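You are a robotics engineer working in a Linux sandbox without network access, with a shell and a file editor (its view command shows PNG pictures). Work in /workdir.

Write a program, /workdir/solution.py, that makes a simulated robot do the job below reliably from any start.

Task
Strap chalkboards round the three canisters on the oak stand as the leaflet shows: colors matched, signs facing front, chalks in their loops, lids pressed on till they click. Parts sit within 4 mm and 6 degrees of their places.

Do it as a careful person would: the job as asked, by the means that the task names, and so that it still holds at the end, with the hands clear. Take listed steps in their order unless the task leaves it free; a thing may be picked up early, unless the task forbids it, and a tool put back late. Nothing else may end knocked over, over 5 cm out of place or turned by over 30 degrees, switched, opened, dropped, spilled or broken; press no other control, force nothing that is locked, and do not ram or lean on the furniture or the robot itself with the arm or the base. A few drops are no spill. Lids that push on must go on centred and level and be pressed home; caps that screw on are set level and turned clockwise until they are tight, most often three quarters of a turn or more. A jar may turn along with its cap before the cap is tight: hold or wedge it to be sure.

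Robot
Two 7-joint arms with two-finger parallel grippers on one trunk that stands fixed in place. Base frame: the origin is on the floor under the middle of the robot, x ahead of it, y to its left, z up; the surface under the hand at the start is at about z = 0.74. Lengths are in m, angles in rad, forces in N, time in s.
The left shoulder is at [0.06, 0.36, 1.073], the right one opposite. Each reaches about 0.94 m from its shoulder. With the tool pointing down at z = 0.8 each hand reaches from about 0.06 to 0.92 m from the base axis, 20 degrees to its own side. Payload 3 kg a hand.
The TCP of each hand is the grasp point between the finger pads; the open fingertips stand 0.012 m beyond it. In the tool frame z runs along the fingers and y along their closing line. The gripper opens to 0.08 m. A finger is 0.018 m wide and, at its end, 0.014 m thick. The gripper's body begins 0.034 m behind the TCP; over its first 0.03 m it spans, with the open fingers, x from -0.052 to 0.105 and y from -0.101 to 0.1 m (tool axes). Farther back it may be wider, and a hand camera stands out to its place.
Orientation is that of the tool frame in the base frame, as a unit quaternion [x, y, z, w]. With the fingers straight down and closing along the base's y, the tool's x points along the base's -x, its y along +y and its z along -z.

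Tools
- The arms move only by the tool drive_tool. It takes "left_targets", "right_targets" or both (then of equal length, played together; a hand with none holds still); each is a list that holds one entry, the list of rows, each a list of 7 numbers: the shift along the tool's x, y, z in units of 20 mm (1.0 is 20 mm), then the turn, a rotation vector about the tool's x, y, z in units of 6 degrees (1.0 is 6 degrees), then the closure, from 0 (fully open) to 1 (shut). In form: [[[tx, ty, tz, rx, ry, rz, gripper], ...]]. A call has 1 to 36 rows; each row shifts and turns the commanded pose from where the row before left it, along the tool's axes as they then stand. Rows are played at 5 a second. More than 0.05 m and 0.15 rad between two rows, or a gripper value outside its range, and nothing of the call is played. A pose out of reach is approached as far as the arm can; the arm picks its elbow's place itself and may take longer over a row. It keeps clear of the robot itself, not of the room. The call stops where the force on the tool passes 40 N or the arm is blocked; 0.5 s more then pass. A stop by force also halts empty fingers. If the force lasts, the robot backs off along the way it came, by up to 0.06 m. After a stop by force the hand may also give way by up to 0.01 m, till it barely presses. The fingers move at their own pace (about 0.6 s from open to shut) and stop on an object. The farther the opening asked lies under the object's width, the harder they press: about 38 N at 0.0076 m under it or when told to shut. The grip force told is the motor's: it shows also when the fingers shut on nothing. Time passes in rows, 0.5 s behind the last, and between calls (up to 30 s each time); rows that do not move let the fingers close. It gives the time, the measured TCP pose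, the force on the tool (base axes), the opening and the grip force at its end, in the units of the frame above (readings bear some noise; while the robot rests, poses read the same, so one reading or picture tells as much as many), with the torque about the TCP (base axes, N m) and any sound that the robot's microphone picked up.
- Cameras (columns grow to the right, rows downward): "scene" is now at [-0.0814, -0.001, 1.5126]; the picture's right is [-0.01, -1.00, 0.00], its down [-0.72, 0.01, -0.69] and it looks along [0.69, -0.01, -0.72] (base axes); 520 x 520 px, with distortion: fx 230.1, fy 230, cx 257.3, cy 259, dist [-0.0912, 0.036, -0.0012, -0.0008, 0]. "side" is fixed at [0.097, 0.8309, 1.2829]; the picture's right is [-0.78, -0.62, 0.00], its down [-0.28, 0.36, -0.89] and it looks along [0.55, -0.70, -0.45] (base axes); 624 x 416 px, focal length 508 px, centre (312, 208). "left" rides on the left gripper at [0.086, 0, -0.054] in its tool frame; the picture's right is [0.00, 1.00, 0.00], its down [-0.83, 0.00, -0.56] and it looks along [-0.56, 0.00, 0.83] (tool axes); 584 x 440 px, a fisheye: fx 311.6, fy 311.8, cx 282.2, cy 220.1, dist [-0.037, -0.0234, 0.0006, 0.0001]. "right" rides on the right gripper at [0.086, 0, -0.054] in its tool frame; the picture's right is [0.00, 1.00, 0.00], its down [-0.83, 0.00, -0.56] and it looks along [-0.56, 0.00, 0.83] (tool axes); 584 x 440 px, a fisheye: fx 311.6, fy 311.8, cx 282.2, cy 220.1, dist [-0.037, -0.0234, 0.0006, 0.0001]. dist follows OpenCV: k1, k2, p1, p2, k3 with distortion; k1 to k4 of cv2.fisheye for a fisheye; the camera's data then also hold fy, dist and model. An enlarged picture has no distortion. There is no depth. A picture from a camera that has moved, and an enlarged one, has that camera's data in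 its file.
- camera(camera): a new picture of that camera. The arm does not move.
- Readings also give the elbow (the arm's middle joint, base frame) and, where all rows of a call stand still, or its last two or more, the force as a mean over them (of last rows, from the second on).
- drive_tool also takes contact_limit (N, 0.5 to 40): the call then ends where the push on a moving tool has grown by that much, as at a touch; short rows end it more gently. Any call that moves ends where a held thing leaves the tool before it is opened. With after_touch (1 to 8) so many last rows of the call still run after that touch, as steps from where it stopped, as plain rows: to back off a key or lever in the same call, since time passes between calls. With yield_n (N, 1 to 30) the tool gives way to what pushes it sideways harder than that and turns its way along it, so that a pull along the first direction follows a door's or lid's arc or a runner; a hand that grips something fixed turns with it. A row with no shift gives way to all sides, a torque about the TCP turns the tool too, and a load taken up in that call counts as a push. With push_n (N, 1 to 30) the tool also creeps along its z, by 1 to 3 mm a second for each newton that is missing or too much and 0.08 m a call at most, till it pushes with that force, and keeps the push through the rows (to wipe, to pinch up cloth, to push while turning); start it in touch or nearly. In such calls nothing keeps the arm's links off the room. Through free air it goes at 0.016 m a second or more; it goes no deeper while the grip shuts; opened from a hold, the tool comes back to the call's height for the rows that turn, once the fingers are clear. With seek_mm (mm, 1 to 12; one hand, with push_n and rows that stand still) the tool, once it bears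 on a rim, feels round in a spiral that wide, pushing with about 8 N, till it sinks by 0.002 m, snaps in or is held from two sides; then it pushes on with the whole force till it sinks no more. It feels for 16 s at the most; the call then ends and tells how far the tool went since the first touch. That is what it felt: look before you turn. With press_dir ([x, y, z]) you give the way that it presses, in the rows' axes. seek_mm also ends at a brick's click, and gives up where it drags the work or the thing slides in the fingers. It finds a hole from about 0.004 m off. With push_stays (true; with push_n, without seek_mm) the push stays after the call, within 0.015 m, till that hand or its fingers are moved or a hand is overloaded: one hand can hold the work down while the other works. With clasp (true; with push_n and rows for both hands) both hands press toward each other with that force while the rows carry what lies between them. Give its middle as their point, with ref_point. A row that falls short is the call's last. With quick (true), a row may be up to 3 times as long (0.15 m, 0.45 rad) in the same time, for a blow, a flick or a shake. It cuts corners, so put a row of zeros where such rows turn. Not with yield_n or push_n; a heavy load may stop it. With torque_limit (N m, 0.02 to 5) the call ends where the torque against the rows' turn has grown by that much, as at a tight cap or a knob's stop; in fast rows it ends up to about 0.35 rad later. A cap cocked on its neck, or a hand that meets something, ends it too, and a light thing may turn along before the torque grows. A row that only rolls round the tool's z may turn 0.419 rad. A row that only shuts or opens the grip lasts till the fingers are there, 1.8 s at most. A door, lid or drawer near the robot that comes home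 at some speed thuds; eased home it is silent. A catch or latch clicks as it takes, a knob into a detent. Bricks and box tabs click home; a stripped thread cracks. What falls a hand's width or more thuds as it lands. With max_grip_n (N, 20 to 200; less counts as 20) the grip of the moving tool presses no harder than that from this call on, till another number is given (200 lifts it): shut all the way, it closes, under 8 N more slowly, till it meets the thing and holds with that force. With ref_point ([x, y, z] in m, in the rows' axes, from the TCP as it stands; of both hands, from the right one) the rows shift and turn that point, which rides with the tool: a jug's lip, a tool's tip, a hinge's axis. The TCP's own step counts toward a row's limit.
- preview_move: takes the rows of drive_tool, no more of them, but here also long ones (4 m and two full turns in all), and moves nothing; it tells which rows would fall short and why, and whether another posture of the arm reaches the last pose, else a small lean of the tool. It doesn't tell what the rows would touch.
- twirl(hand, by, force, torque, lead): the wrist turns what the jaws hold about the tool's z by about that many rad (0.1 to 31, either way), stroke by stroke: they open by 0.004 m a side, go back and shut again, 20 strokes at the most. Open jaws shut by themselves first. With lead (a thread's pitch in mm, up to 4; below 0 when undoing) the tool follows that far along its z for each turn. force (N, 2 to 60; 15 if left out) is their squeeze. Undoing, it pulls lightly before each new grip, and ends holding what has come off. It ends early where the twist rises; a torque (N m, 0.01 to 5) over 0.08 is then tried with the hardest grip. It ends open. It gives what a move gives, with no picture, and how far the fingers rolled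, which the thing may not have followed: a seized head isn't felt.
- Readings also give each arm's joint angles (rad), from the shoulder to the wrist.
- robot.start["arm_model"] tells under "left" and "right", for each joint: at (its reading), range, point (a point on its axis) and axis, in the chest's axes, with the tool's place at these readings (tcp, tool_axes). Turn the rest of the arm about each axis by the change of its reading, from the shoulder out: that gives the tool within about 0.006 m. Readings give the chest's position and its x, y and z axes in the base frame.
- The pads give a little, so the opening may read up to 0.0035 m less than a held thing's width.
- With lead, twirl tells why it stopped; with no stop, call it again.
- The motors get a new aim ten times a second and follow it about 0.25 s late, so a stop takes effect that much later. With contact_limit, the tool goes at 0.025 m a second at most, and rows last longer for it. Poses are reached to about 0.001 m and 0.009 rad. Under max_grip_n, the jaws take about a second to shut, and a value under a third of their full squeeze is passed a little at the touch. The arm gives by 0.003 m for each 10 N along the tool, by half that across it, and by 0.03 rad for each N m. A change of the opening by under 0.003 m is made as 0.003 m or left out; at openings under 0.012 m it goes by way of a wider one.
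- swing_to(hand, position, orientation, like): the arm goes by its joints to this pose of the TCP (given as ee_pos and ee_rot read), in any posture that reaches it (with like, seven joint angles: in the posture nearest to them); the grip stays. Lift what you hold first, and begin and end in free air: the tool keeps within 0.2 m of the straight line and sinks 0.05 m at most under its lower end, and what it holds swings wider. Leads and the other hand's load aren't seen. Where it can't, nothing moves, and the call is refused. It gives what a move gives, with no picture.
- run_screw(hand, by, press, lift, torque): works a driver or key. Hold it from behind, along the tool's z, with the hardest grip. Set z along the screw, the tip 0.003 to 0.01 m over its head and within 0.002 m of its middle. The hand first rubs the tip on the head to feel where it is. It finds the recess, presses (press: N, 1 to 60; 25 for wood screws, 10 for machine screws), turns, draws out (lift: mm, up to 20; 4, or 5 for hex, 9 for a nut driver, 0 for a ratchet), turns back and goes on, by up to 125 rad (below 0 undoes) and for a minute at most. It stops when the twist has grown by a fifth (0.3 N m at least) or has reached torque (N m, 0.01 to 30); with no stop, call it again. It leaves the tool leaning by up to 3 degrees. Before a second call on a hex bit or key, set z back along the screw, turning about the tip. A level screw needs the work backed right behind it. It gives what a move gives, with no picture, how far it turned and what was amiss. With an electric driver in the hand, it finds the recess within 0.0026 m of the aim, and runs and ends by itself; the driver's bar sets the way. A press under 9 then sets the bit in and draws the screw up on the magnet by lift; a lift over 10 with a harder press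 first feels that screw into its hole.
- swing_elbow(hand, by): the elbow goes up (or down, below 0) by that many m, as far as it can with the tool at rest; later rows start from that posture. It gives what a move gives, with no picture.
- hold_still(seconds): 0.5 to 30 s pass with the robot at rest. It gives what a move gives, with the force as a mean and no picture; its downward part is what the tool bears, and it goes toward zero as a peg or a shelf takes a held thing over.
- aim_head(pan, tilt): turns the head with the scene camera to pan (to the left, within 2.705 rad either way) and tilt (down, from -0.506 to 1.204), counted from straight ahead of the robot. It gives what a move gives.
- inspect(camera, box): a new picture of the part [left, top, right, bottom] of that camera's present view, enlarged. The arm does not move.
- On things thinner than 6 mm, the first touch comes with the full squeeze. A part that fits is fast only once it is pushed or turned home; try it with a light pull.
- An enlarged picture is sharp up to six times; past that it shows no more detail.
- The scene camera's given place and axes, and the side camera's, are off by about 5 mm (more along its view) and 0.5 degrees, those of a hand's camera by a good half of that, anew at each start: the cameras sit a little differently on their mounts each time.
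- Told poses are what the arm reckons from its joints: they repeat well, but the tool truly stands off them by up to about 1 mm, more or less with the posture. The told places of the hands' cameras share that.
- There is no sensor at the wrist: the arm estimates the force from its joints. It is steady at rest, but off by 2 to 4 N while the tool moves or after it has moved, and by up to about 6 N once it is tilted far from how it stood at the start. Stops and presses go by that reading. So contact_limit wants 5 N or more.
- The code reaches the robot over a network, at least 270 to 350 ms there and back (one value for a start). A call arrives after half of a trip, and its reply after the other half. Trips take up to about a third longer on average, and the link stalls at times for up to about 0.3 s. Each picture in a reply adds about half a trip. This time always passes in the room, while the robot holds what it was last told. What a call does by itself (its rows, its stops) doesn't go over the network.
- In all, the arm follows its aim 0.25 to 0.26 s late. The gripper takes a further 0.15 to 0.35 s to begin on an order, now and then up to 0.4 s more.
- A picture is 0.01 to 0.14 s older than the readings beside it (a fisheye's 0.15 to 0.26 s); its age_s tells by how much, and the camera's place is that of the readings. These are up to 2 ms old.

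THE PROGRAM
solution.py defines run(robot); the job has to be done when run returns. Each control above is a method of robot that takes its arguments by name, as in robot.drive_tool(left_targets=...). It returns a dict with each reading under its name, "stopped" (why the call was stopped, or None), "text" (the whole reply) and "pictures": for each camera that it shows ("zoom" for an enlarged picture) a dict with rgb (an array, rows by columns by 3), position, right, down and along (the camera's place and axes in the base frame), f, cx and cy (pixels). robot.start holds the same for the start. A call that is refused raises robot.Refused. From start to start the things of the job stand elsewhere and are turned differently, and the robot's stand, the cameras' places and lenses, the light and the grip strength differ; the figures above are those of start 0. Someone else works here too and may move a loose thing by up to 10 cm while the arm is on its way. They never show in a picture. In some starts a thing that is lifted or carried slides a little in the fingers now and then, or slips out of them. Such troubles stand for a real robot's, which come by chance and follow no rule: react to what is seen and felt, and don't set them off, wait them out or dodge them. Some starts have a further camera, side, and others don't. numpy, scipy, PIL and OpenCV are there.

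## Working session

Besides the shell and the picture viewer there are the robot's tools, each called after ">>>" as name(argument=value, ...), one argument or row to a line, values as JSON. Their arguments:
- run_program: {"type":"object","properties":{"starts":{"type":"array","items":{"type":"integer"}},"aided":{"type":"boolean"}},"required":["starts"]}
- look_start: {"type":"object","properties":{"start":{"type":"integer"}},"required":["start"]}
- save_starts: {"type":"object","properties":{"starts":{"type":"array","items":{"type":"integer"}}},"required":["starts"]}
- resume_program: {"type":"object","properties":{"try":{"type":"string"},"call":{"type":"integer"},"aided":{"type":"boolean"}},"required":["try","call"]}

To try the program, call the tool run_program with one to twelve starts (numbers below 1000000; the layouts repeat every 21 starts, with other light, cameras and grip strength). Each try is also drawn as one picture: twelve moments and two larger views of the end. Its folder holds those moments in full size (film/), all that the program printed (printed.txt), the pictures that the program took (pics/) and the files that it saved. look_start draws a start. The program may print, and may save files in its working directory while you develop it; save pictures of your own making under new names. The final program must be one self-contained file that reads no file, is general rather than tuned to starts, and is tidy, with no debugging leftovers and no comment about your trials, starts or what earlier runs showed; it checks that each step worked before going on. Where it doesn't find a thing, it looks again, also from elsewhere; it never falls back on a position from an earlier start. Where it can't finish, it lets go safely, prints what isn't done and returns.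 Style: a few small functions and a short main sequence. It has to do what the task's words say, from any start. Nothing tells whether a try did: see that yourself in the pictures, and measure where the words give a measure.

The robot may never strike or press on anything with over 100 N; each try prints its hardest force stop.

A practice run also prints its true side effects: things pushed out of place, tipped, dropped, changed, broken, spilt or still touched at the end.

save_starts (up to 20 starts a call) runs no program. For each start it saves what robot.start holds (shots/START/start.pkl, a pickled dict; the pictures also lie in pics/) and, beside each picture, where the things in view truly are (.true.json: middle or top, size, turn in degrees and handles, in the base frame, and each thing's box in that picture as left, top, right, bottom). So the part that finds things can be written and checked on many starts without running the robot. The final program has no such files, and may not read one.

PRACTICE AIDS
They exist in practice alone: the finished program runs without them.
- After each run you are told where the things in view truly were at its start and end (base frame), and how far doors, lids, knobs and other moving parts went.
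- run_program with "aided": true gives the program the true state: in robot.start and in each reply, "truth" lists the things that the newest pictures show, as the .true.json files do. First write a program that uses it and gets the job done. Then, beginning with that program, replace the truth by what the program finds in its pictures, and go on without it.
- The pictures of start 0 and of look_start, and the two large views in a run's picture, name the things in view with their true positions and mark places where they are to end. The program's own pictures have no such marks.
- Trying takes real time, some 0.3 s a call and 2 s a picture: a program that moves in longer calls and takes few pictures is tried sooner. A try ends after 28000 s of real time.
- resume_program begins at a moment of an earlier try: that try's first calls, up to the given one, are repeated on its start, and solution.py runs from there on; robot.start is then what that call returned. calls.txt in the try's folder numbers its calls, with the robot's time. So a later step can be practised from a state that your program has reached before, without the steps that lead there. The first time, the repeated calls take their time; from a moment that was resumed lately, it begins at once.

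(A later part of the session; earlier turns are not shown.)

```bash
cd /workdir && wc -l src/*.py && cat src/1_model.py src/2_vision.py
```

```text
  279 src/1_model.py
  189 src/2_vision.py
  116 src/3_arm.py
  117 src/4_plan.py
  176 src/5_find.py
  217 src/6_job.py
 1094 total
"""Puts the canister set together as its leaflet shows.

Lengths are in mm, angles in degrees, and poses are 4x4 matrices. Every part is
modelled by boxes and cylinders; the same models serve to find the parts in
pictures, to measure them in the hand and to keep the hands off them. A part's
own frame has z up, -y toward the front of the finished set and x to its right.
"""
import re
from collections import namedtuple
from itertools import islice, product

import cv2
import numpy as np
from scipy.spatial.transform import Rotation

GREEN, PINK, BLUE, WOOD, LEATHER, BRASS, YELLOW, BLACK, PALE, OTHER = range(10)
COLOUR_NAMES = {GREEN: "green", PINK: "pink", BLUE: "blue"}


# ---------------------------------------------------------------- poses

def shift(x=0.0, y=0.0, z=0.0):
    pose = np.eye(4)
    pose[:3, 3] = x, y, z
    return pose


def turn(x=0.0, y=0.0, z=0.0):
    pose = np.eye(4)
    pose[:3, :3] = Rotation.from_rotvec([x, y, z], degrees=True).as_matrix()
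    return pose


def from_step(step):
    return shift(*step[:3]) @ turn(*step[3:])


def to_step(pose):
    """A pose as six numbers: its shift and its rotation vector."""
    return np.r_[pose[:3, 3], Rotation.from_matrix(pose[:3, :3]).as_rotvec(degrees=True)]


def carry(pose, points):
    return points @ pose[:3, :3].T + pose[:3, 3]


def unit(vectors):
    return vectors / (np.linalg.norm(vectors, axis=-1, keepdims=True) + 1e-12)


def bearing(vector):
    return np.degrees(np.arctan2(vector[1], vector[0]))


def distance(a, b):
    return np.linalg.norm(a[:3, 3] - b[:3, 3])


inverse = np.linalg.inv


# ---------------------------------------------------------------- solids

Solid = namedtuple("Solid", "low high colour axis hole")


def box(x, y, z, colour=OTHER, hole=False):
    low, high = np.sort([x, y, z]).T.astype(float)
    return Solid(low, high, colour, None, hole)


def cylinder(radius, z, colour=OTHER, x=0, y=0, hole=False):
    return box((x - radius, x + radius), (y - radius, y + radius), z, colour, hole)._replace(axis=2)


def crossing(solid, origin, rays):
    """How far along each ray it enters and leaves a solid, and the axes of those faces."""
    a, b = (solid.low - origin) / rays, (solid.high - origin) / rays
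    near, far = np.minimum(a, b), np.maximum(a, b)
    if solid.axis is not None:
        across = [0, 3 - solid.axis]
        start, way = (origin - (solid.low + solid.high) / 2)[..., across], rays[:, across]
        radius, square = (solid.high[0] - solid.low[0]) / 2, (way * way).sum(1)
        middle = -(start * way).sum(1) / square
        half = middle ** 2 - ((start * start).sum(-1) - radius ** 2) / square
        half = np.where(half > 0, np.sqrt(np.abs(half)), -1e6)
        near[:, across], far[:, across] = (middle - half)[:, None], (middle + half)[:, None]
    return near.max(1), far.min(1), near.argmax(1), far.argmin(1)


def cast(solids, origin, rays):
    """The depth, colour and face axis of what each ray meets first."""
    rays = np.where(np.abs(rays) < 1e-7, 1e-7, rays)
    holes = [(s.colour, *crossing(s, origin, rays)) for s in solids if s.hole]
    depth, colours, faces = np.full(len(rays), np.inf), np.full(len(rays), OTHER), np.zeros(len(rays), int)
    for solid in (s for s in solids if not s.hole):
        enter, leave, face, _ = crossing(solid, origin, rays)
        colour = solid.colour
        for lining, start, end, _, wall in holes:
            within = (start - 1e-6 <= enter) & (enter < end)
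            enter, face = np.where(within, end, enter), np.where(within, wall, face)
            colour = np.where(within, lining, colour)
        hit = (enter < leave - 1e-6) & (leave > 0) & (enter < depth)
        depth, colours, faces = np.where(hit, enter, depth), np.where(hit, colour, colours), np.where(hit, face, faces)
    return depth, colours, faces


def contours(solid, eye, spacing):
    """Points and tangents along a solid's edges and along its silhouette."""
    middle, half = (solid.low + solid.high) / 2, (solid.high - solid.low) / 2
    axes, lines = np.eye(3), []
    if solid.axis is None:
        for a, b, c, i, j in [(a, (a + 1) % 3, (a + 2) % 3, i, j) for a, i, j in product(range(3), (-1, 1), (-1, 1))]:
            lines.append((middle + i * half[b] * axes[b] + j * half[c] * axes[c], a))
    else:
        axis, radius = axes[solid.axis], half[0]
        toward = (eye - middle) * (1 - axis)
        u, v = unit(toward), unit(np.cross(axis, toward))
        angles = np.linspace(0, 2 * np.pi, int(6.3 * radius / spacing) + 6, endpoint=False)[:, None]
        ring, tangents = np.cos(angles) * u + np.sin(angles) * v, np.cos(angles) * v - np.sin(angles) * u
        for end in (-1, 1):
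            yield middle + end * half * axis + radius * ring, tangents
        cosine = radius / max(np.linalg.norm(toward), radius)
        lines = [(middle + radius * (cosine * u + side * np.sqrt(1 - cosine ** 2) * v), solid.axis) for side in (-1, 1)]
    for centre, a in lines:
        count = int(2 * half[a] / spacing + 0.6)
        along = np.linspace(-half[a], half[a], 2 * count + 1)[1::2, None]
        yield centre + along * axes[a], np.tile(axes[a], (count, 1))


def visible_edges(solids, eye, pixel, spacing, support=()):
    """The edge points seen from the eye, the directions across them and the colours on their two sides."""
    points, tangents = map(np.concatenate, zip(*(c for s in solids for c in contours(s, eye, spacing))))
    sight = points - eye
    across = unit(np.cross(sight, tangents))
    offsets = np.array([-0.01, 0.01, -1.5 * pixel, 1.5 * pixel])[:, None, None]
    rays = unit(sight + offsets * across).reshape(-1, 3)
    depth, colour, face = (a.reshape(4, -1) for a in cast([*solids, *support], eye, rays))
    behind = depth[:2] - np.linalg.norm(sight, axis=1)
    seam = (colour[0] == colour[1]) & (face[0] == face[1]) & (behind.max(0) < 1.2)
    keep = (np.abs(behind.min(0)) < 1.2) & ~seam & (colour[:2] == colour[2:]).all(0)
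    return points[keep], across[keep], colour[:2, keep].T


# ---------------------------------------------------------------- the parts

POCKETS = {GREEN: -116, PINK: 0, BLUE: 116}
BOARD_SCALES = {GREEN: 1.0, BLUE: 1.04, PINK: 1.076}


def stand_solids(_):
    return [box((-186, 186), (-60, 60), (0, 18), WOOD), box((-186, 186), (52.3, 60), (18, 35.5), WOOD),
            *(cylinder(41.4, (10, 18), WOOD, x, -4, hole=True) for x in POCKETS.values())]


def canister_solids(colour):
    return [cylinder(39.95, (0.7, 86.5), colour), cylinder(44, (51, 51.4), colour), cylinder(39.7, (86.5, 89.5), BLACK),
            cylinder(37.1, (87.9, 89.5), BLACK, hole=True), cylinder(37.1, (3.3, 87.9), PALE, hole=True)]


def strap_solids(_):
    return [cylinder(44.2, (1.1, 18), LEATHER), cylinder(8.4, (0.4, 18), LEATHER, 52.6),
            box((-11.05, 11.05), (-52.6, -42.8), (0.2, 18.1), BRASS),
            cylinder(41, (0, 18), LEATHER, hole=True), cylinder(6.4, (2, 18), LEATHER, 52.6, hole=True),
            box((-8.3, 8.3), (-49.9, -46.05), (0, 18.1), BRASS, hole=True)]


def board_solids(colour):
    """The plate and the painted border are squares with round shoulders; the clip is on the back."""
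    solids = [box((-6.5, 6.5), (1.8, 7.6), (0, 2.9), PALE), box((-6.5, 6.5), (6.5, 7.6), (-16.5, 0), PALE)]
    layers = [(29.4, 19.95, 11.8, (-1.8, 1.8), BLACK), (26.4, 16.5, 11.8, (-1.82, -1.8), colour),
              (23.3, 16.4, 8.9, (-1.84, -1.82), BLACK)]
    for *sizes, y, paint in layers:
        side, corner, radius = np.multiply(sizes, BOARD_SCALES[colour])
        solids += [box((-x, x), y, (-z, z), paint) for x, z in ((side, corner), (corner, side))]
        for x, z in product((-corner, corner), repeat=2):
            solids.append(box((x - radius, x + radius), y, (z - radius, z + radius), paint)._replace(axis=1))
    return solids


def lid_solids(colour):
    return [cylinder(35, (0, 7.1), WOOD), cylinder(40.4, (7.1, 14.3), WOOD), cylinder(11.9, (17, 35), colour)]


def chalk_solids(_):
    return [cylinder(5, (0, 61.4), YELLOW)]


def finger_solids(gap, travel=0):
    """The fingers at this gap, with the room that they sweep as it grows by travel."""
    inner, outer = gap / 2, (gap + travel) / 2
    return [solid for side in (-1, 1) for solid in (
        box((-9, 9), (side * inner, side * (outer + 13)), (-8, 12)),
        box((-10, 10), (side * (inner + 2), side * (outer + 24)), (-34, -8)))]


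PALM = [box((-22, 22), (-101, 101), (-60, -35)), box((-33, 33), (-101, 101), (-110, -60))]
CAMERA_BAR = box((-52, 105), (-22, 22), (-80, -36))
RACK = [box((-58, 58), (2.5, 4.5), (-60, -1)), box((-58, 58), (-32, 38), (-60, -40))]
HOLDER = [box((-24, 24), (-24, 24), (-5, 20))]
DOWN = turn(y=180)

Grasp = namedtuple("Grasp", "cost pose width")


def pinches(point, width, headings, cost=0, back=(0, 0), leans=(0, 10, 18, 26, 34, 42)):
    """Grasps from above at a point of a part. A hand that leans about its closing line reaches farther;
    it then holds a little higher and farther back, to keep the fingers' corners clear."""
    return [Grasp(cost + (lean / 15) ** 2, shift(*np.add(point, min(abs(lean) / 7, 4) * np.array([*back, 0.75])))
                  @ turn(z=heading) @ DOWN @ turn(y=lean), width)
            for heading in headings for lean in sorted({*leans, *np.negative(leans)})]


def strap_grasps():
    """By the buckle or the loop, best with the camera over the ring; by the band only to move it on the table."""
    by_band = [grasp._replace(pose=turn(z=spot) @ grasp.pose) for spot in (30, 60, 90, 120, 150, 225, -30, -60)
               for grasp in pinches((0, 42.6, 14.5), 3.3, (0, 180), 4, leans=(0, 18, 32))]
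    return [*pinches((0, -53, 14.5), 22.3, [-90], 0, (0, -1)), *pinches((0, -53, 14.5), 22.3, [90], 8, (0, -1)),
            *pinches((54.5, 0, 14.5), 16.8, [0], 1.5, (1, 0)), *pinches((54.5, 0, 14.5), 16.8, [180], 9, (1, 0)), *by_band]


# core, size: height and radius of the patch with the part's telling colour. grain: the step of a search.
# turns: the ways it may face, as seen from the camera; a round part has only one. entry: how deep it is slid
# into its place, and drop: how far it then sinks by itself. hover: where it is held, off that place, to be
# measured. height, support: how high over the table and on what it waits.
Kind = namedtuple("Kind", "name solids colour core size grain turns grasps entry hover height support drop",
                  defaults=(0, (), 0))
STAND = Kind("stand", stand_solids, WOOD, 18, 50, 12, range(0, 360, 5),
             pinches((0, 56, 31), 8, (0, 180), leans=(0, 12)), 0, (0, 0, 25))
CANISTER = Kind("canister", canister_solids, None, 50, 55, 4, [0], pinches((0, 38.5, 82), 3, (0, 180)), 8, (0, 0, 30))
STRAP = Kind("strap", strap_solids, LEATHER, 9, 55, 4, range(0, 360, 10), strap_grasps(), 38, (0, 0, 58))
BOARD = Kind("chalkboard", board_solids, None, 0, 32, 3, range(-140, -39, 10), pinches((0, 0, 32), 3.6, (0, 180)),
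             12, (0, -7, 40), 60, RACK, 4)
LID = Kind("lid", lid_solids, None, 27, 10, 4, [0], pinches((0, 0, 30), 24, [0]), 7, (25, 0, 35))
CHALK = Kind("chalk", chalk_solids, YELLOW, 45, 8, 2, [0], pinches((0, 0, 57), 10, [0]), 16, (0, 0, 38), 5, HOLDER)


class Part:
    """A part of the set. Its place is the pose seat in the frame of its host, and once placed it moves with that."""

    def __init__(self, kind, colour=None, host=None, seat=None):
        self.kind, self.host, self.seat = kind, host, seat
        self.solids = kind.solids(colour)
        self.colour = colour if kind.colour is None else kind.colour
        self.name = f"{kind.name} ({COLOUR_NAMES[colour]})" if host else kind.name
        self.round = len(kind.turns) == 1
        self.local, self.taken_from, self.inserted, self.placed = None, None, False, False
        corners = np.array([corner for solid in self.solids for corner in solid[:2]])
        self.middle, self.radius = (corners.min(0) + corners.max(0)) / 2, np.sort(np.ptp(corners, axis=0))[1:].mean() * 0.6

    def base(self):
        return self.host.pose if self.placed and self.host else np.eye(4)

    @property
    def pose(self):
        return None if self.local is None or self.base() is None else self.base() @ self.local

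    @pose.setter
    def pose(self, pose):
        self.local = None if pose is None else inverse(self.base()) @ pose

    def mark(self, placed):
        pose, self.placed = self.pose, placed
        self.pose = pose

    def error(self):
        """The part's pose as seen from its place."""
        return inverse(self.host.pose @ self.seat) @ self.pose


def canister_set():
    """All parts, in the order of the leaflet."""
    stand = Part(STAND)
    canisters = {c: Part(CANISTER, c, stand, shift(x, -4, 10)) for c, x in POCKETS.items()}
    straps = {c: Part(STRAP, c, canisters[c], shift(z=52)) for c in POCKETS}
    return [stand, *canisters.values(), *straps.values(),
            *(Part(BOARD, c, straps[c], shift(0, -55.2, 18.3)) for c in POCKETS),
            *(Part(LID, c, canisters[c], shift(z=83)) for c in POCKETS),
            *(Part(CHALK, c, straps[c], shift(52.6, 0, 2)) for c in POCKETS)]


# ---------------------------------------------------------------- pictures

# Hue, saturation and brightness of each colour, with the table top taken as white.
COLOUR_RANGES = {GREEN: (100, 175, 0.2, 2, 0.08, 9), PINK: (-40, 4, 0.22, 2, 0.15, 9), BLUE: (190, 245, 0.25, 2, 0.08, 9),
                 WOOD: (27, 43, 0.28, 0.72, 0.2, 9), LEATHER: (6, 28, 0.3, 2, 0.05, 0.9), BRASS: (33, 56, 0.58, 2, 0.1, 9),
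                 YELLOW: (45, 72, 0.2, 0.58, 0.4, 9), BLACK: (-99, 400, -1, 0.5, -1, 0.4), PALE: (-99, 400, -1, 0.2, 0.3, 9)}


def palest(rgb):
    """The colour of a picture's greyest quarter, which is the table top where enough of that shows."""
    pixels = rgb[::6, ::6].reshape(-1, 3).astype(np.float32)
    greyness = pixels.min(1) / (pixels.max(1) + 20)
    return np.median(pixels[greyness >= np.quantile(greyness, 0.75)], 0)


def colour_maps(rgb, white):
    """For each colour, how well every pixel matches it, from 0 to 1."""
    light = np.clip(palest(rgb).mean() / white.mean(), 0.7, 1.3)
    channels = cv2.split(cv2.cvtColor(np.float32(rgb / (light * white)), cv2.COLOR_RGB2HSV))
    channels[0][channels[0] > 290] -= 360
    maps = np.ones((OTHER + 1, *rgb.shape[:2]), np.float32)
    for colour, limits in COLOUR_RANGES.items():
        for channel, low, high, soft in zip(channels, limits[::2], limits[1::2], (6, 0.12, 0.12)):
            maps[colour] *= np.clip(np.minimum(channel - low, high - channel) / soft + 0.5, 0, 1)
    maps[OTHER] = 0
    return maps


def camera_pose(picture):
    pose = shift(*np.multiply(picture["position"], 1000))
    pose[:3, :3] = Rotation.from_matrix(np.c_[picture["right"], picture["down"], picture["along"]]).as_matrix()
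    return pose


class View:
    """An enlarged picture, which has no distortion, the camera that took it and the solids in front of it."""

    def __init__(self, picture, camera, foreground=()):
        self.told, self.camera, self.foreground = camera_pose(picture), camera, list(foreground)
        self.focal, self.centre = picture["f"], np.array([picture["cx"], picture["cy"]])
        self.image = cv2.GaussianBlur(picture["rgb"].astype(np.float32), (0, 0), 1.0)
        self.colours = colour_maps(self.image, camera.white)

    @property
    def pose(self):
        return self.told @ self.camera.mount

    def project(self, points):
        seen = carry(inverse(self.pose), points)
        return self.centre + self.focal * seen[..., :2] / np.maximum(seen[..., 2:], 1)

    def shows(self, points):
        pixels = self.project(points)
        return ((pixels > 4) & (pixels < np.subtract(self.image.shape[1::-1], 5))).all(-1)

    def pixel_size(self, point):
        return max(carry(inverse(self.pose), point)[2], 30) / self.focal

    def read(self, maps, colours, pixels):
        """The values of the given colours' maps at these pixels, 0 outside the picture."""
        x, y = np.moveaxis(np.rint(pixels).astype(int), -1, 0)
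        column, row = np.clip(x, 0, maps.shape[2] - 1), np.clip(y, 0, maps.shape[1] - 1)
        return maps[colours, row, column] * ((x == column) & (y == row))


Edges = namedtuple("Edges", "points across colours")
BEST_VIEW = 1 / 0.05 ** 2  # the most weight that one picture gets, since the models are not exact


def hidden(points, eye, scene):
    """Which of the points the scene, a list of (solids, pose), hides from the eye."""
    blocked = np.zeros(len(points), bool)
    for solids, pose in scene:
        origin = carry(inverse(pose), eye)
        sight = carry(inverse(pose), points) - origin
        blocked |= cast(solids, origin, unit(sight))[0] < np.linalg.norm(sight, axis=1) - 2
    return blocked


def predict_edges(part, view, scene):
    """The part's edges that the view should show, in the part's frame."""
    eye, pixel = view.pose[:3, 3], view.pixel_size(part.pose[:3, 3])
    points, across, colours = visible_edges(part.solids, carry(inverse(part.pose), eye), pixel, max(0.7, 3 * pixel))
    sides = carry(part.pose, np.concatenate([points - 3 * pixel * across, points + 3 * pixel * across]))
    keep = (view.shows(sides) & ~hidden(sides, eye, scene)).reshape(2, -1).all(0)
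    return Edges(points[keep], across[keep], colours[keep])


def measure_edges(view, points, across, colours, reach):
    """Looks across each edge: how many pixels off the picture has it, how sharp it is and how well its colours fit."""
    pixels = view.project(points)
    normals = view.project(points + across * carry(inverse(view.pose), points)[:, 2:] / view.focal) - pixels
    steps = np.arange(-reach - 2, reach + 2.1, 0.5)
    path = (pixels[:, None] + steps[:, None] * normals[:, None]).astype(np.float32)
    profile = cv2.remap(view.image, path[..., 0], path[..., 1], cv2.INTER_CUBIC, borderMode=cv2.BORDER_REPLICATE)
    slope = np.linalg.norm(profile[:, 2:] - profile[:, :-2], axis=2)[:, 2:-2]
    before, here, after = slope[:, :-2], slope[:, 1:-1], slope[:, 2:]
    first, second = (view.read(view.colours, colours[:, [side]], path) for side in (0, 1))
    first, second = (np.where(colours[:, [side]] == OTHER, 1 - other, own)
                     for side, own, other in ((0, first, second), (1, second, first)))
    match = np.sqrt((0.1 + first[:, :-8]) * (0.1 + second[:, 8:])) / 1.1
    merit = np.sqrt(here) * match * np.exp(-(steps[4:-4] / reach) ** 2) * ((here >= before) & (here >= after))
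    best = np.arange(len(points)), merit.argmax(1)
    bend = np.minimum(before[best] - 2 * here[best] + after[best], -1e-6)
    offset = steps[4:-4][best[1]] + np.clip(0.25 * (before[best] - after[best]) / bend, -0.25, 0.25)
    return offset, np.clip((here[best] - 1.5) / 8, 0, 1) * (merit[best] > 0), match[best]


def leverage(frame, points, across):
    """How far edges move across themselves for each unit of a step made in this frame."""
    points, across = carry(inverse(frame), points), across @ frame[:3, :3]
    return np.c_[across, np.radians(np.cross(points, across))]


def fit(sightings, frame, slack, mount_slack=(0,) * 6, reach=8, by_colour=False):
    """Moves the parts, as one body, until their edges lie on those in the pictures.

    sightings lists (part, view, scene). slack holds the likely errors of the parts' pose in the given frame,
    mount_slack those of the camera on its mount. Gives the share of the expected edges that the pictures confirm;
    by_colour makes the edges of the part's telling colour count as much as all the others.
    """
    stiffness, moved = 1 / np.maximum(np.r_[slack, mount_slack], 1e-4) ** 2, np.zeros(12)
    for index, span in enumerate((reach, reach, (reach + 3) // 2, 4, 3, 3)):
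        if index % 3 == 0:
            predicted = [predict_edges(*sighting) for sighting in sightings]
        measured = []
        for (part, view, _), edges in zip(sightings, predicted):
            if len(edges.points) < 8:
                continue
            points, across = carry(part.pose, edges.points), edges.across @ part.pose[:3, :3].T
            offset, sharpness, match = measure_edges(view, points, across, edges.colours, span)
            scale = view.focal / carry(inverse(view.pose), points)[:, 2]
            rows = scale[:, None] * np.c_[leverage(frame, points, across), -leverage(view.pose, points, across)]
            weights = sharpness * np.sqrt(match) / 6
            found = (np.abs(offset) < np.maximum(0.45 * scale, 1.5)) & (sharpness > 0.1)
            measured.append((rows, offset, weights / max(weights @ scale ** 2 / BEST_VIEW, 1), found, match, edges.colours))
        if not measured:
            return 0.0
        rows, errors, weights, found, match, colours = map(np.concatenate, zip(*measured))
        step = np.zeros(12)
        for tolerance in np.maximum(span * np.array([0.5, 0.3, 0.2, 0.2]), 0.7):
            weighted = rows.T * weights / (1 + ((errors - rows @ step) / tolerance) ** 2)
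            step = np.linalg.solve(weighted @ rows + np.diag(stiffness), weighted @ errors - stiffness * moved)
        moved += step
        for part in {sighting[0] for sighting in sightings}:
            part.pose = frame @ from_step(step[:6]) @ inverse(frame) @ part.pose
        camera = sightings[0][1].camera
        camera.mount = camera.mount @ from_step(step[6:])
    outline = colours[:, 0] != colours[:, 1]
    share = (found * np.where(match > 0.5, 1, 0.5))[outline].sum() / max(outline.sum(), 30)
    telling = outline & (colours == part.colour).any(1)
    return np.sqrt(share * (found & (match > 0.5))[telling].sum() / max(telling.sum(), 1)) if by_colour else share


def search(part, view, level, low, high):
    """Scores every place and turn of the part within a rectangle by the colours along its edges; gives the best few."""
    kind, eye = part.kind, view.pose[:3, 3]
    spots = np.stack(np.meshgrid(*(np.arange(a, b, kind.grain) for a, b in zip(low, high)), level), -1).reshape(-1, 3)
    spots = spots[view.shows(spots)]
    if not len(spots):
        return []
    pixel = view.pixel_size(spots.mean(0))
    patch = cv2.blur(view.colours[part.colour], (int(2 * kind.size / pixel) + 1,) * 2)[None]
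    spots = spots[view.read(patch, 0, view.project(spots + [0, 0, kind.core])) > 0.06]
    if not len(spots):
        return []
    maps = np.array([cv2.blur(m, (int(kind.grain / pixel) | 1,) * 2) for m in view.colours])
    away = unit((spots - eye) * [1, 1, 0])
    axes = np.stack([away, np.cross([0, 0, 1], away), np.tile([0, 0, 1], (len(spots), 1))], 1)
    typical_eye = np.median(np.einsum("sij,sj->si", axes, eye - spots), 0)
    scores = []
    for angle in kind.turns:
        points, across, colours = visible_edges(part.solids, carry(turn(z=-angle), typical_eye), 0.1, kind.grain, kind.support)
        use = np.flatnonzero(colours[:, 0] != colours[:, 1])
        use = use[::len(use) // 120 + 1]
        a, b = (view.project(spots[:, None] + carry(turn(z=angle), (points + side * kind.grain / 2 * across)[use]) @ axes)
                for side in (-1, 1))
        contrast = [view.read(maps, colours[use, 0], a) - view.read(maps, colours[use, 0], b),
                    view.read(maps, colours[use, 1], b) - view.read(maps, colours[use, 1], a)]
        painted = set(colours[use].ravel()) - {OTHER}
        scores.append(np.mean([np.hstack(contrast)[:, colours[use].T.ravel() == c].mean(1) for c in painted], 0))
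    angles, scores, best = np.take(kind.turns, np.argmax(scores, 0)), np.max(scores, 0), []
    while len(best) < 4 and scores.max() > 0.08:
        i = scores.argmax()
        best.append((scores[i], shift(*spots[i]) @ turn(z=bearing(away[i]) + angles[i])))
        scores[np.linalg.norm(spots - spots[i], axis=1) < 25] = 0
    return best
```

```bash
cd /workdir && cat src/3_arm.py src/4_plan.py
```

```text
# ---------------------------------------------------------------- the robot

class Setback(Exception):
    """A step did not work; the table is looked over again before the next try."""


class Camera:
    def __init__(self, robot, name):
        self.robot, self.name, self.mount = robot, name, np.eye(4)
        self.lens = robot.camera(camera=name)["pictures"][name]
        self.white = palest(self.lens["rgb"])

    def zoom(self, told, point, radius, foreground=()):
        """An enlarged picture of a ball round a point, from the camera's present pose."""
        x, y, z = carry(inverse(told), point)
        off_axis, focal = np.hypot(x, y) + 1e-9, self.lens["f"]
        fisheye, size = self.lens.get("model") == "fisheye", np.array(self.lens["rgb"].shape[1::-1])
        spread, depth = (np.arctan2(off_axis, z), np.hypot(off_axis, z)) if fisheye else (off_axis / z, z)
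        half = min(focal * np.arctan2(radius, depth), 0.45 * size.min())
        middle = np.clip([self.lens["cx"], self.lens["cy"]] + focal * spread * np.array([x, y]) / off_axis, half, size - half)
        reply = self.robot.inspect(camera=self.name, box=[int(edge) for edge in (*(middle - half), *(middle + half))])
        return View(reply["pictures"]["zoom"], self, foreground)


class Arm:
    MAX_STRETCH, MAX_TWIST = 714, 152

    def __init__(self, robot, side):
        self.robot, self.side, self.sign = robot, side, 1 if side == "left" else -1
        self.shoulder = np.multiply(robot.start["chest position"], 1000) + [60, 360 * self.sign, 0]
        self.home = shift(300, 700 * self.sign, self.shoulder[2] + 25) @ DOWN
        self.read(robot.start)
        self.aim, self.opening, self.clicked = self.tcp, self.gap, False
        self.camera = Camera(robot, side)
        self.eye = inverse(self.tcp) @ camera_pose(self.camera.lens)

    def read(self, reply):
        self.tcp = shift(*np.multiply(reply[self.side + "_ee_pos"], 1000))
        self.tcp[:3, :3] = Rotation.from_quat(reply[self.side + "_ee_rot"]).as_matrix()
        self.gap = 1000 * reply[self.side + "_finger_gap"]

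    def look(self, point, radius):
        return self.camera.zoom(self.tcp @ self.eye, point, radius, [(PALM + finger_solids(self.gap), self.tcp)])

    def twist(self, pose):
        """How far the wrist is turned from the middle of its range, and the hand's yaw counted on from there."""
        middle = bearing(pose[:3, 3] - self.shoulder) - 45 * self.sign
        twist = (bearing(pose[:3, 1]) - 90 - middle + 180) % 360 - 180
        return twist, middle + twist

    def effort(self, pose):
        """A cost that grows toward the arm's limits and is infinite beyond them."""
        wrist = pose[:3, 3] - 207 * pose[:3, 2] - self.shoulder
        along = wrist @ pose[:3, 2]
        stretch, twist = np.hypot(along, np.sqrt(wrist @ wrist - along ** 2) - 88), abs(self.twist(pose)[0])
        if stretch > self.MAX_STRETCH or twist > self.MAX_TWIST:
            return np.inf
        return (max(stretch - 650, 0) / 38) ** 3 + 0.6 * (twist / self.MAX_TWIST) ** 2

    def line(self, start, end, step):
        """Poses along a straight line, with the wrist turning the way that its range allows."""
        yaw0, yaw1 = self.twist(start)[1], self.twist(end)[1]
        lean, way = turn(z=-yaw0) @ start, end[:3, 3] - start[:3, 3]
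        tilt = to_step(inverse(lean) @ turn(z=-yaw1) @ end)[3:]
        count = int(max(np.linalg.norm(way) / step, (abs(yaw1 - yaw0) + np.linalg.norm(tilt)) / 8)) + 1
        for share in np.arange(1, count + 1) / count:
            pose = turn(z=yaw0 + share * (yaw1 - yaw0)) @ lean @ turn(*share * tilt)
            pose[:3, 3] = start[:3, 3] + share * way
            yield pose

    def move(self, *goals, step=45, **options):
        """Drives through the goals; gives the reason if it was stopped."""
        poses = [pose for start, end in zip((self.aim, *goals), goals) for pose in self.line(start, end, step)]
        for first in range(0, len(poses), 36):
            path = [self.aim, *poses[first:first + 36]]
            rows = [[*map(float, to_step(inverse(a) @ b) / ([20] * 3 + [6] * 3)), float(np.clip(1 - self.opening / 80, 0, 1))]
                    for a, b in zip(path, path[1:])]
            reply = self.robot.drive_tool(**{self.side + "_targets": [rows]}, **options)
            self.read(reply)
            self.clicked |= bool(re.search("heard.*(snap|click)", reply["text"]))
            miss = to_step(inverse(path[-1]) @ self.tcp)
            lost = reply["stopped"] or np.abs(miss).max() > 3
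            self.aim = self.tcp if lost else path[-1] @ from_step(0.3 * miss)
            if reply["stopped"]:
                return reply["stopped"]
        return None

    def go(self, *goals, step=45, within=3.0):
        """Moves through free air and makes sure of arriving."""
        for _ in range(4):
            stopped = self.move(*goals, step=step)
            if stopped:
                raise Setback(f"the {self.side} arm was stopped: {stopped}")
            goals = goals[-1:]
            miss = np.abs(to_step(inverse(goals[0]) @ self.tcp))
            if miss.max() < within:
                return
        if miss.max() > 3:
            raise Setback(f"the {self.side} arm fell short")

    def swing(self, goal):
        """Moves through free air by the joints, so as to arrive with the elbow up; in straight moves it wanders."""
        azimuth, wrist = -self.sign * bearing(goal[:3, 3] - self.shoulder), self.sign * self.twist(goal)[0] - 45
        try:
            self.read(self.robot.swing_to(hand=self.side, position=list(goal[:3, 3] / 1000),
                                          orientation=list(Rotation.from_matrix(goal[:3, :3]).as_quat()),
                                          like=list(np.radians([azimuth, 0, 0, 125, 0, 50, wrist]))))
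            self.aim = self.tcp
        except self.robot.Refused:
            self.go(goal)

    def grip(self, opening):
        self.opening = opening
        self.move(*[self.aim] * 5)


# ---------------------------------------------------------------- planning

Plan = namedtuple("Plan", "cost arm grasp start goal")
JAW_ROOM = 12


def lattice(solids, spacing):
    grids = [np.meshgrid(*(np.linspace(a, b, int((b - a) / spacing) + 2) for a, b in zip(s.low, s.high))) for s in solids]
    return np.concatenate([np.stack(grid, -1).reshape(-1, 3) for grid in grids])


PALM_POINTS = lattice([*PALM, CAMERA_BAR], 13)


def depths(points, scene, margin):
    """For each thing nearby, grown by the margin, how far the points would have to rise to be above it."""
    for solids, pose in scene:
        grown = [s._replace(high=s.high + [0, 0, margin]) if s.hole else s._replace(low=s.low - margin, high=s.high + margin)
                 for s in solids]
        size = np.linalg.norm(np.abs([corner for s in grown for corner in s[:2]]).max(0))
        above = carry(inverse(pose), points[np.linalg.norm(points[:, :2] - pose[:2, 3], axis=1) < size] + [0, 0, 300])
        if len(above):
            yield 300 - cast(grown, above, np.tile(-pose[2, :3], (len(above), 1)))[0].min()


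def covered(points, scene, margin):
    return any(depth > 0 for depth in depths(points, scene, margin))


def hand_fits(cell, part, pose, grasp, others):
    """Whether the open hand can come straight down on the part at this pose, and shut."""
    palm, opened, shutting = (carry(pose @ grasp.pose, points) for points in (
        PALM_POINTS, lattice(finger_solids(grasp.width + JAW_ROOM), 4), lattice(finger_solids(grasp.width, JAW_ROOM), 4)))
    own = [(part.solids, pose)]
    return palm[:, 2].min() > cell.level + 6 and not (
        covered(palm, others + own, 4.5) or covered(shutting, others, 0.5) or covered(opened, own, 0))


def leaflet_cost(cell, tcp):
    """The leaflet leans back behind the stand; the less the hand reaches over there, the better."""
    x, y, z = (carry(tcp, PALM_POINTS) - cell.stand.pose[:3, 3]).T
    return np.max((x - 85 - 0.35 * z) * (np.abs(y) < 400), initial=0) / 15


def easiest_hold(cell, arm, part, pose, grasp):
    """The cost of holding the part so at this pose, and that pose, spun as suits the arm if the part is round."""
    others = cell.scene(part)
    spun = [pose @ turn(z=spin) for spin in (range(0, 360, 15) if part.round else [0])]
    options = [(arm.effort(p @ grasp.pose), p) for p in spun]
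    options = [(cost + leaflet_cost(cell, p @ grasp.pose) + view_cost(arm, part, p, grasp, others), p)
               for cost, p in options if cost < np.inf]
    for cost, p in sorted(options, key=lambda option: option[0]):
        if hand_fits(cell, part, p, grasp, others):
            return cost, p
    return np.inf, pose


def view_cost(arm, part, pose, grasp, scene):
    """A chalk's loop is small, and the hand's camera must see it past the lids."""
    if part.kind is not CHALK:
        return 0
    mouth = carry(pose, np.array([0, 0, 24.0]))
    eye = (shift(z=35) @ pose @ grasp.pose @ arm.eye)[:3, 3]
    return 5 * hidden(mouth + np.array([[8, 0, 0], [-8, 0, 0], [0, 8, 0], [0, -8, 0]]), eye, scene).mean()


def plan_move(cell, part, start, goal):
    """The easiest way for one arm to take the part from start to goal; its cost is infinite if there is none."""
    best = Plan(np.inf, None, None, start, goal)
    for grasp, arm in product(sorted(part.kind.grasps, key=lambda g: g.cost), cell.arms):
        if grasp.cost < best.cost:
            setting, end = easiest_hold(cell, arm, part, goal, grasp)
            if grasp.cost + setting < best.cost:
                taking, begin = easiest_hold(cell, arm, part, start, grasp)
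                best = min(best, Plan(grasp.cost + setting + taking, arm, grasp, begin, end), key=lambda plan: plan.cost)
    return best


def free_spots(cell, part):
    """Places on the bare table, clear of everything else, those nearest to the farther shoulder first."""
    x, y = cell.stand.pose[:2, 3]
    spots = np.array(list(product(np.arange(x - 400, x + 30, 20), np.arange(y - 600, y + 600, 20), [cell.level])))
    disc = lattice([box((-66, 66), (-66, 66), (0, 0))], 10)
    disc, others, given = disc[np.linalg.norm(disc, axis=1) < 68], cell.scene(part), []
    far = np.max([np.linalg.norm(spots - arm.shoulder, axis=1) for arm in cell.arms], 0)
    for spot in spots[far.argsort()]:
        if all(np.linalg.norm(spot - other) > 45 for other in given):
            if cell.bare(spot + disc) and not covered(spot + disc, others, 5):
                given.append(spot)
                yield spot


def stops(cell, part, goal):
    """Where a part can be set down to be taken anew: on the table or in the empty place of one like it."""
    spots = () if part.kind.support else free_spots(cell, part)
    on_table = ((shift(*(spot - goal[:3, 3])) @ goal, None) for spot in spots)
    yield from islice(on_table, 3)
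    yield from ((twin.host.pose @ twin.seat, twin.host) for twin in cell.twins(part) if twin is not part)
    yield from islice(on_table, 8)


def plan_part(cell, part, goal):
    """The next move for a part: straight to its goal or, if that is much harder, to a stop on the way.
    Gives the plan and what the part is set on, which is None for the table."""
    best, host = plan_move(cell, part, part.pose, goal), part.host
    cost = best.cost
    for index, (stop, base) in enumerate(stops(cell, part, goal) if cost > 7 and part.host else ()):
        if index > 4 and cost < np.inf:
            break
        onward = plan_move(cell, part, stop, goal).cost + 4
        if onward < cost:
            first = plan_move(cell, part, part.pose, stop)
            if first.cost + onward < cost:
                best, host, cost = first, base, first.cost + onward
    return best, host
```

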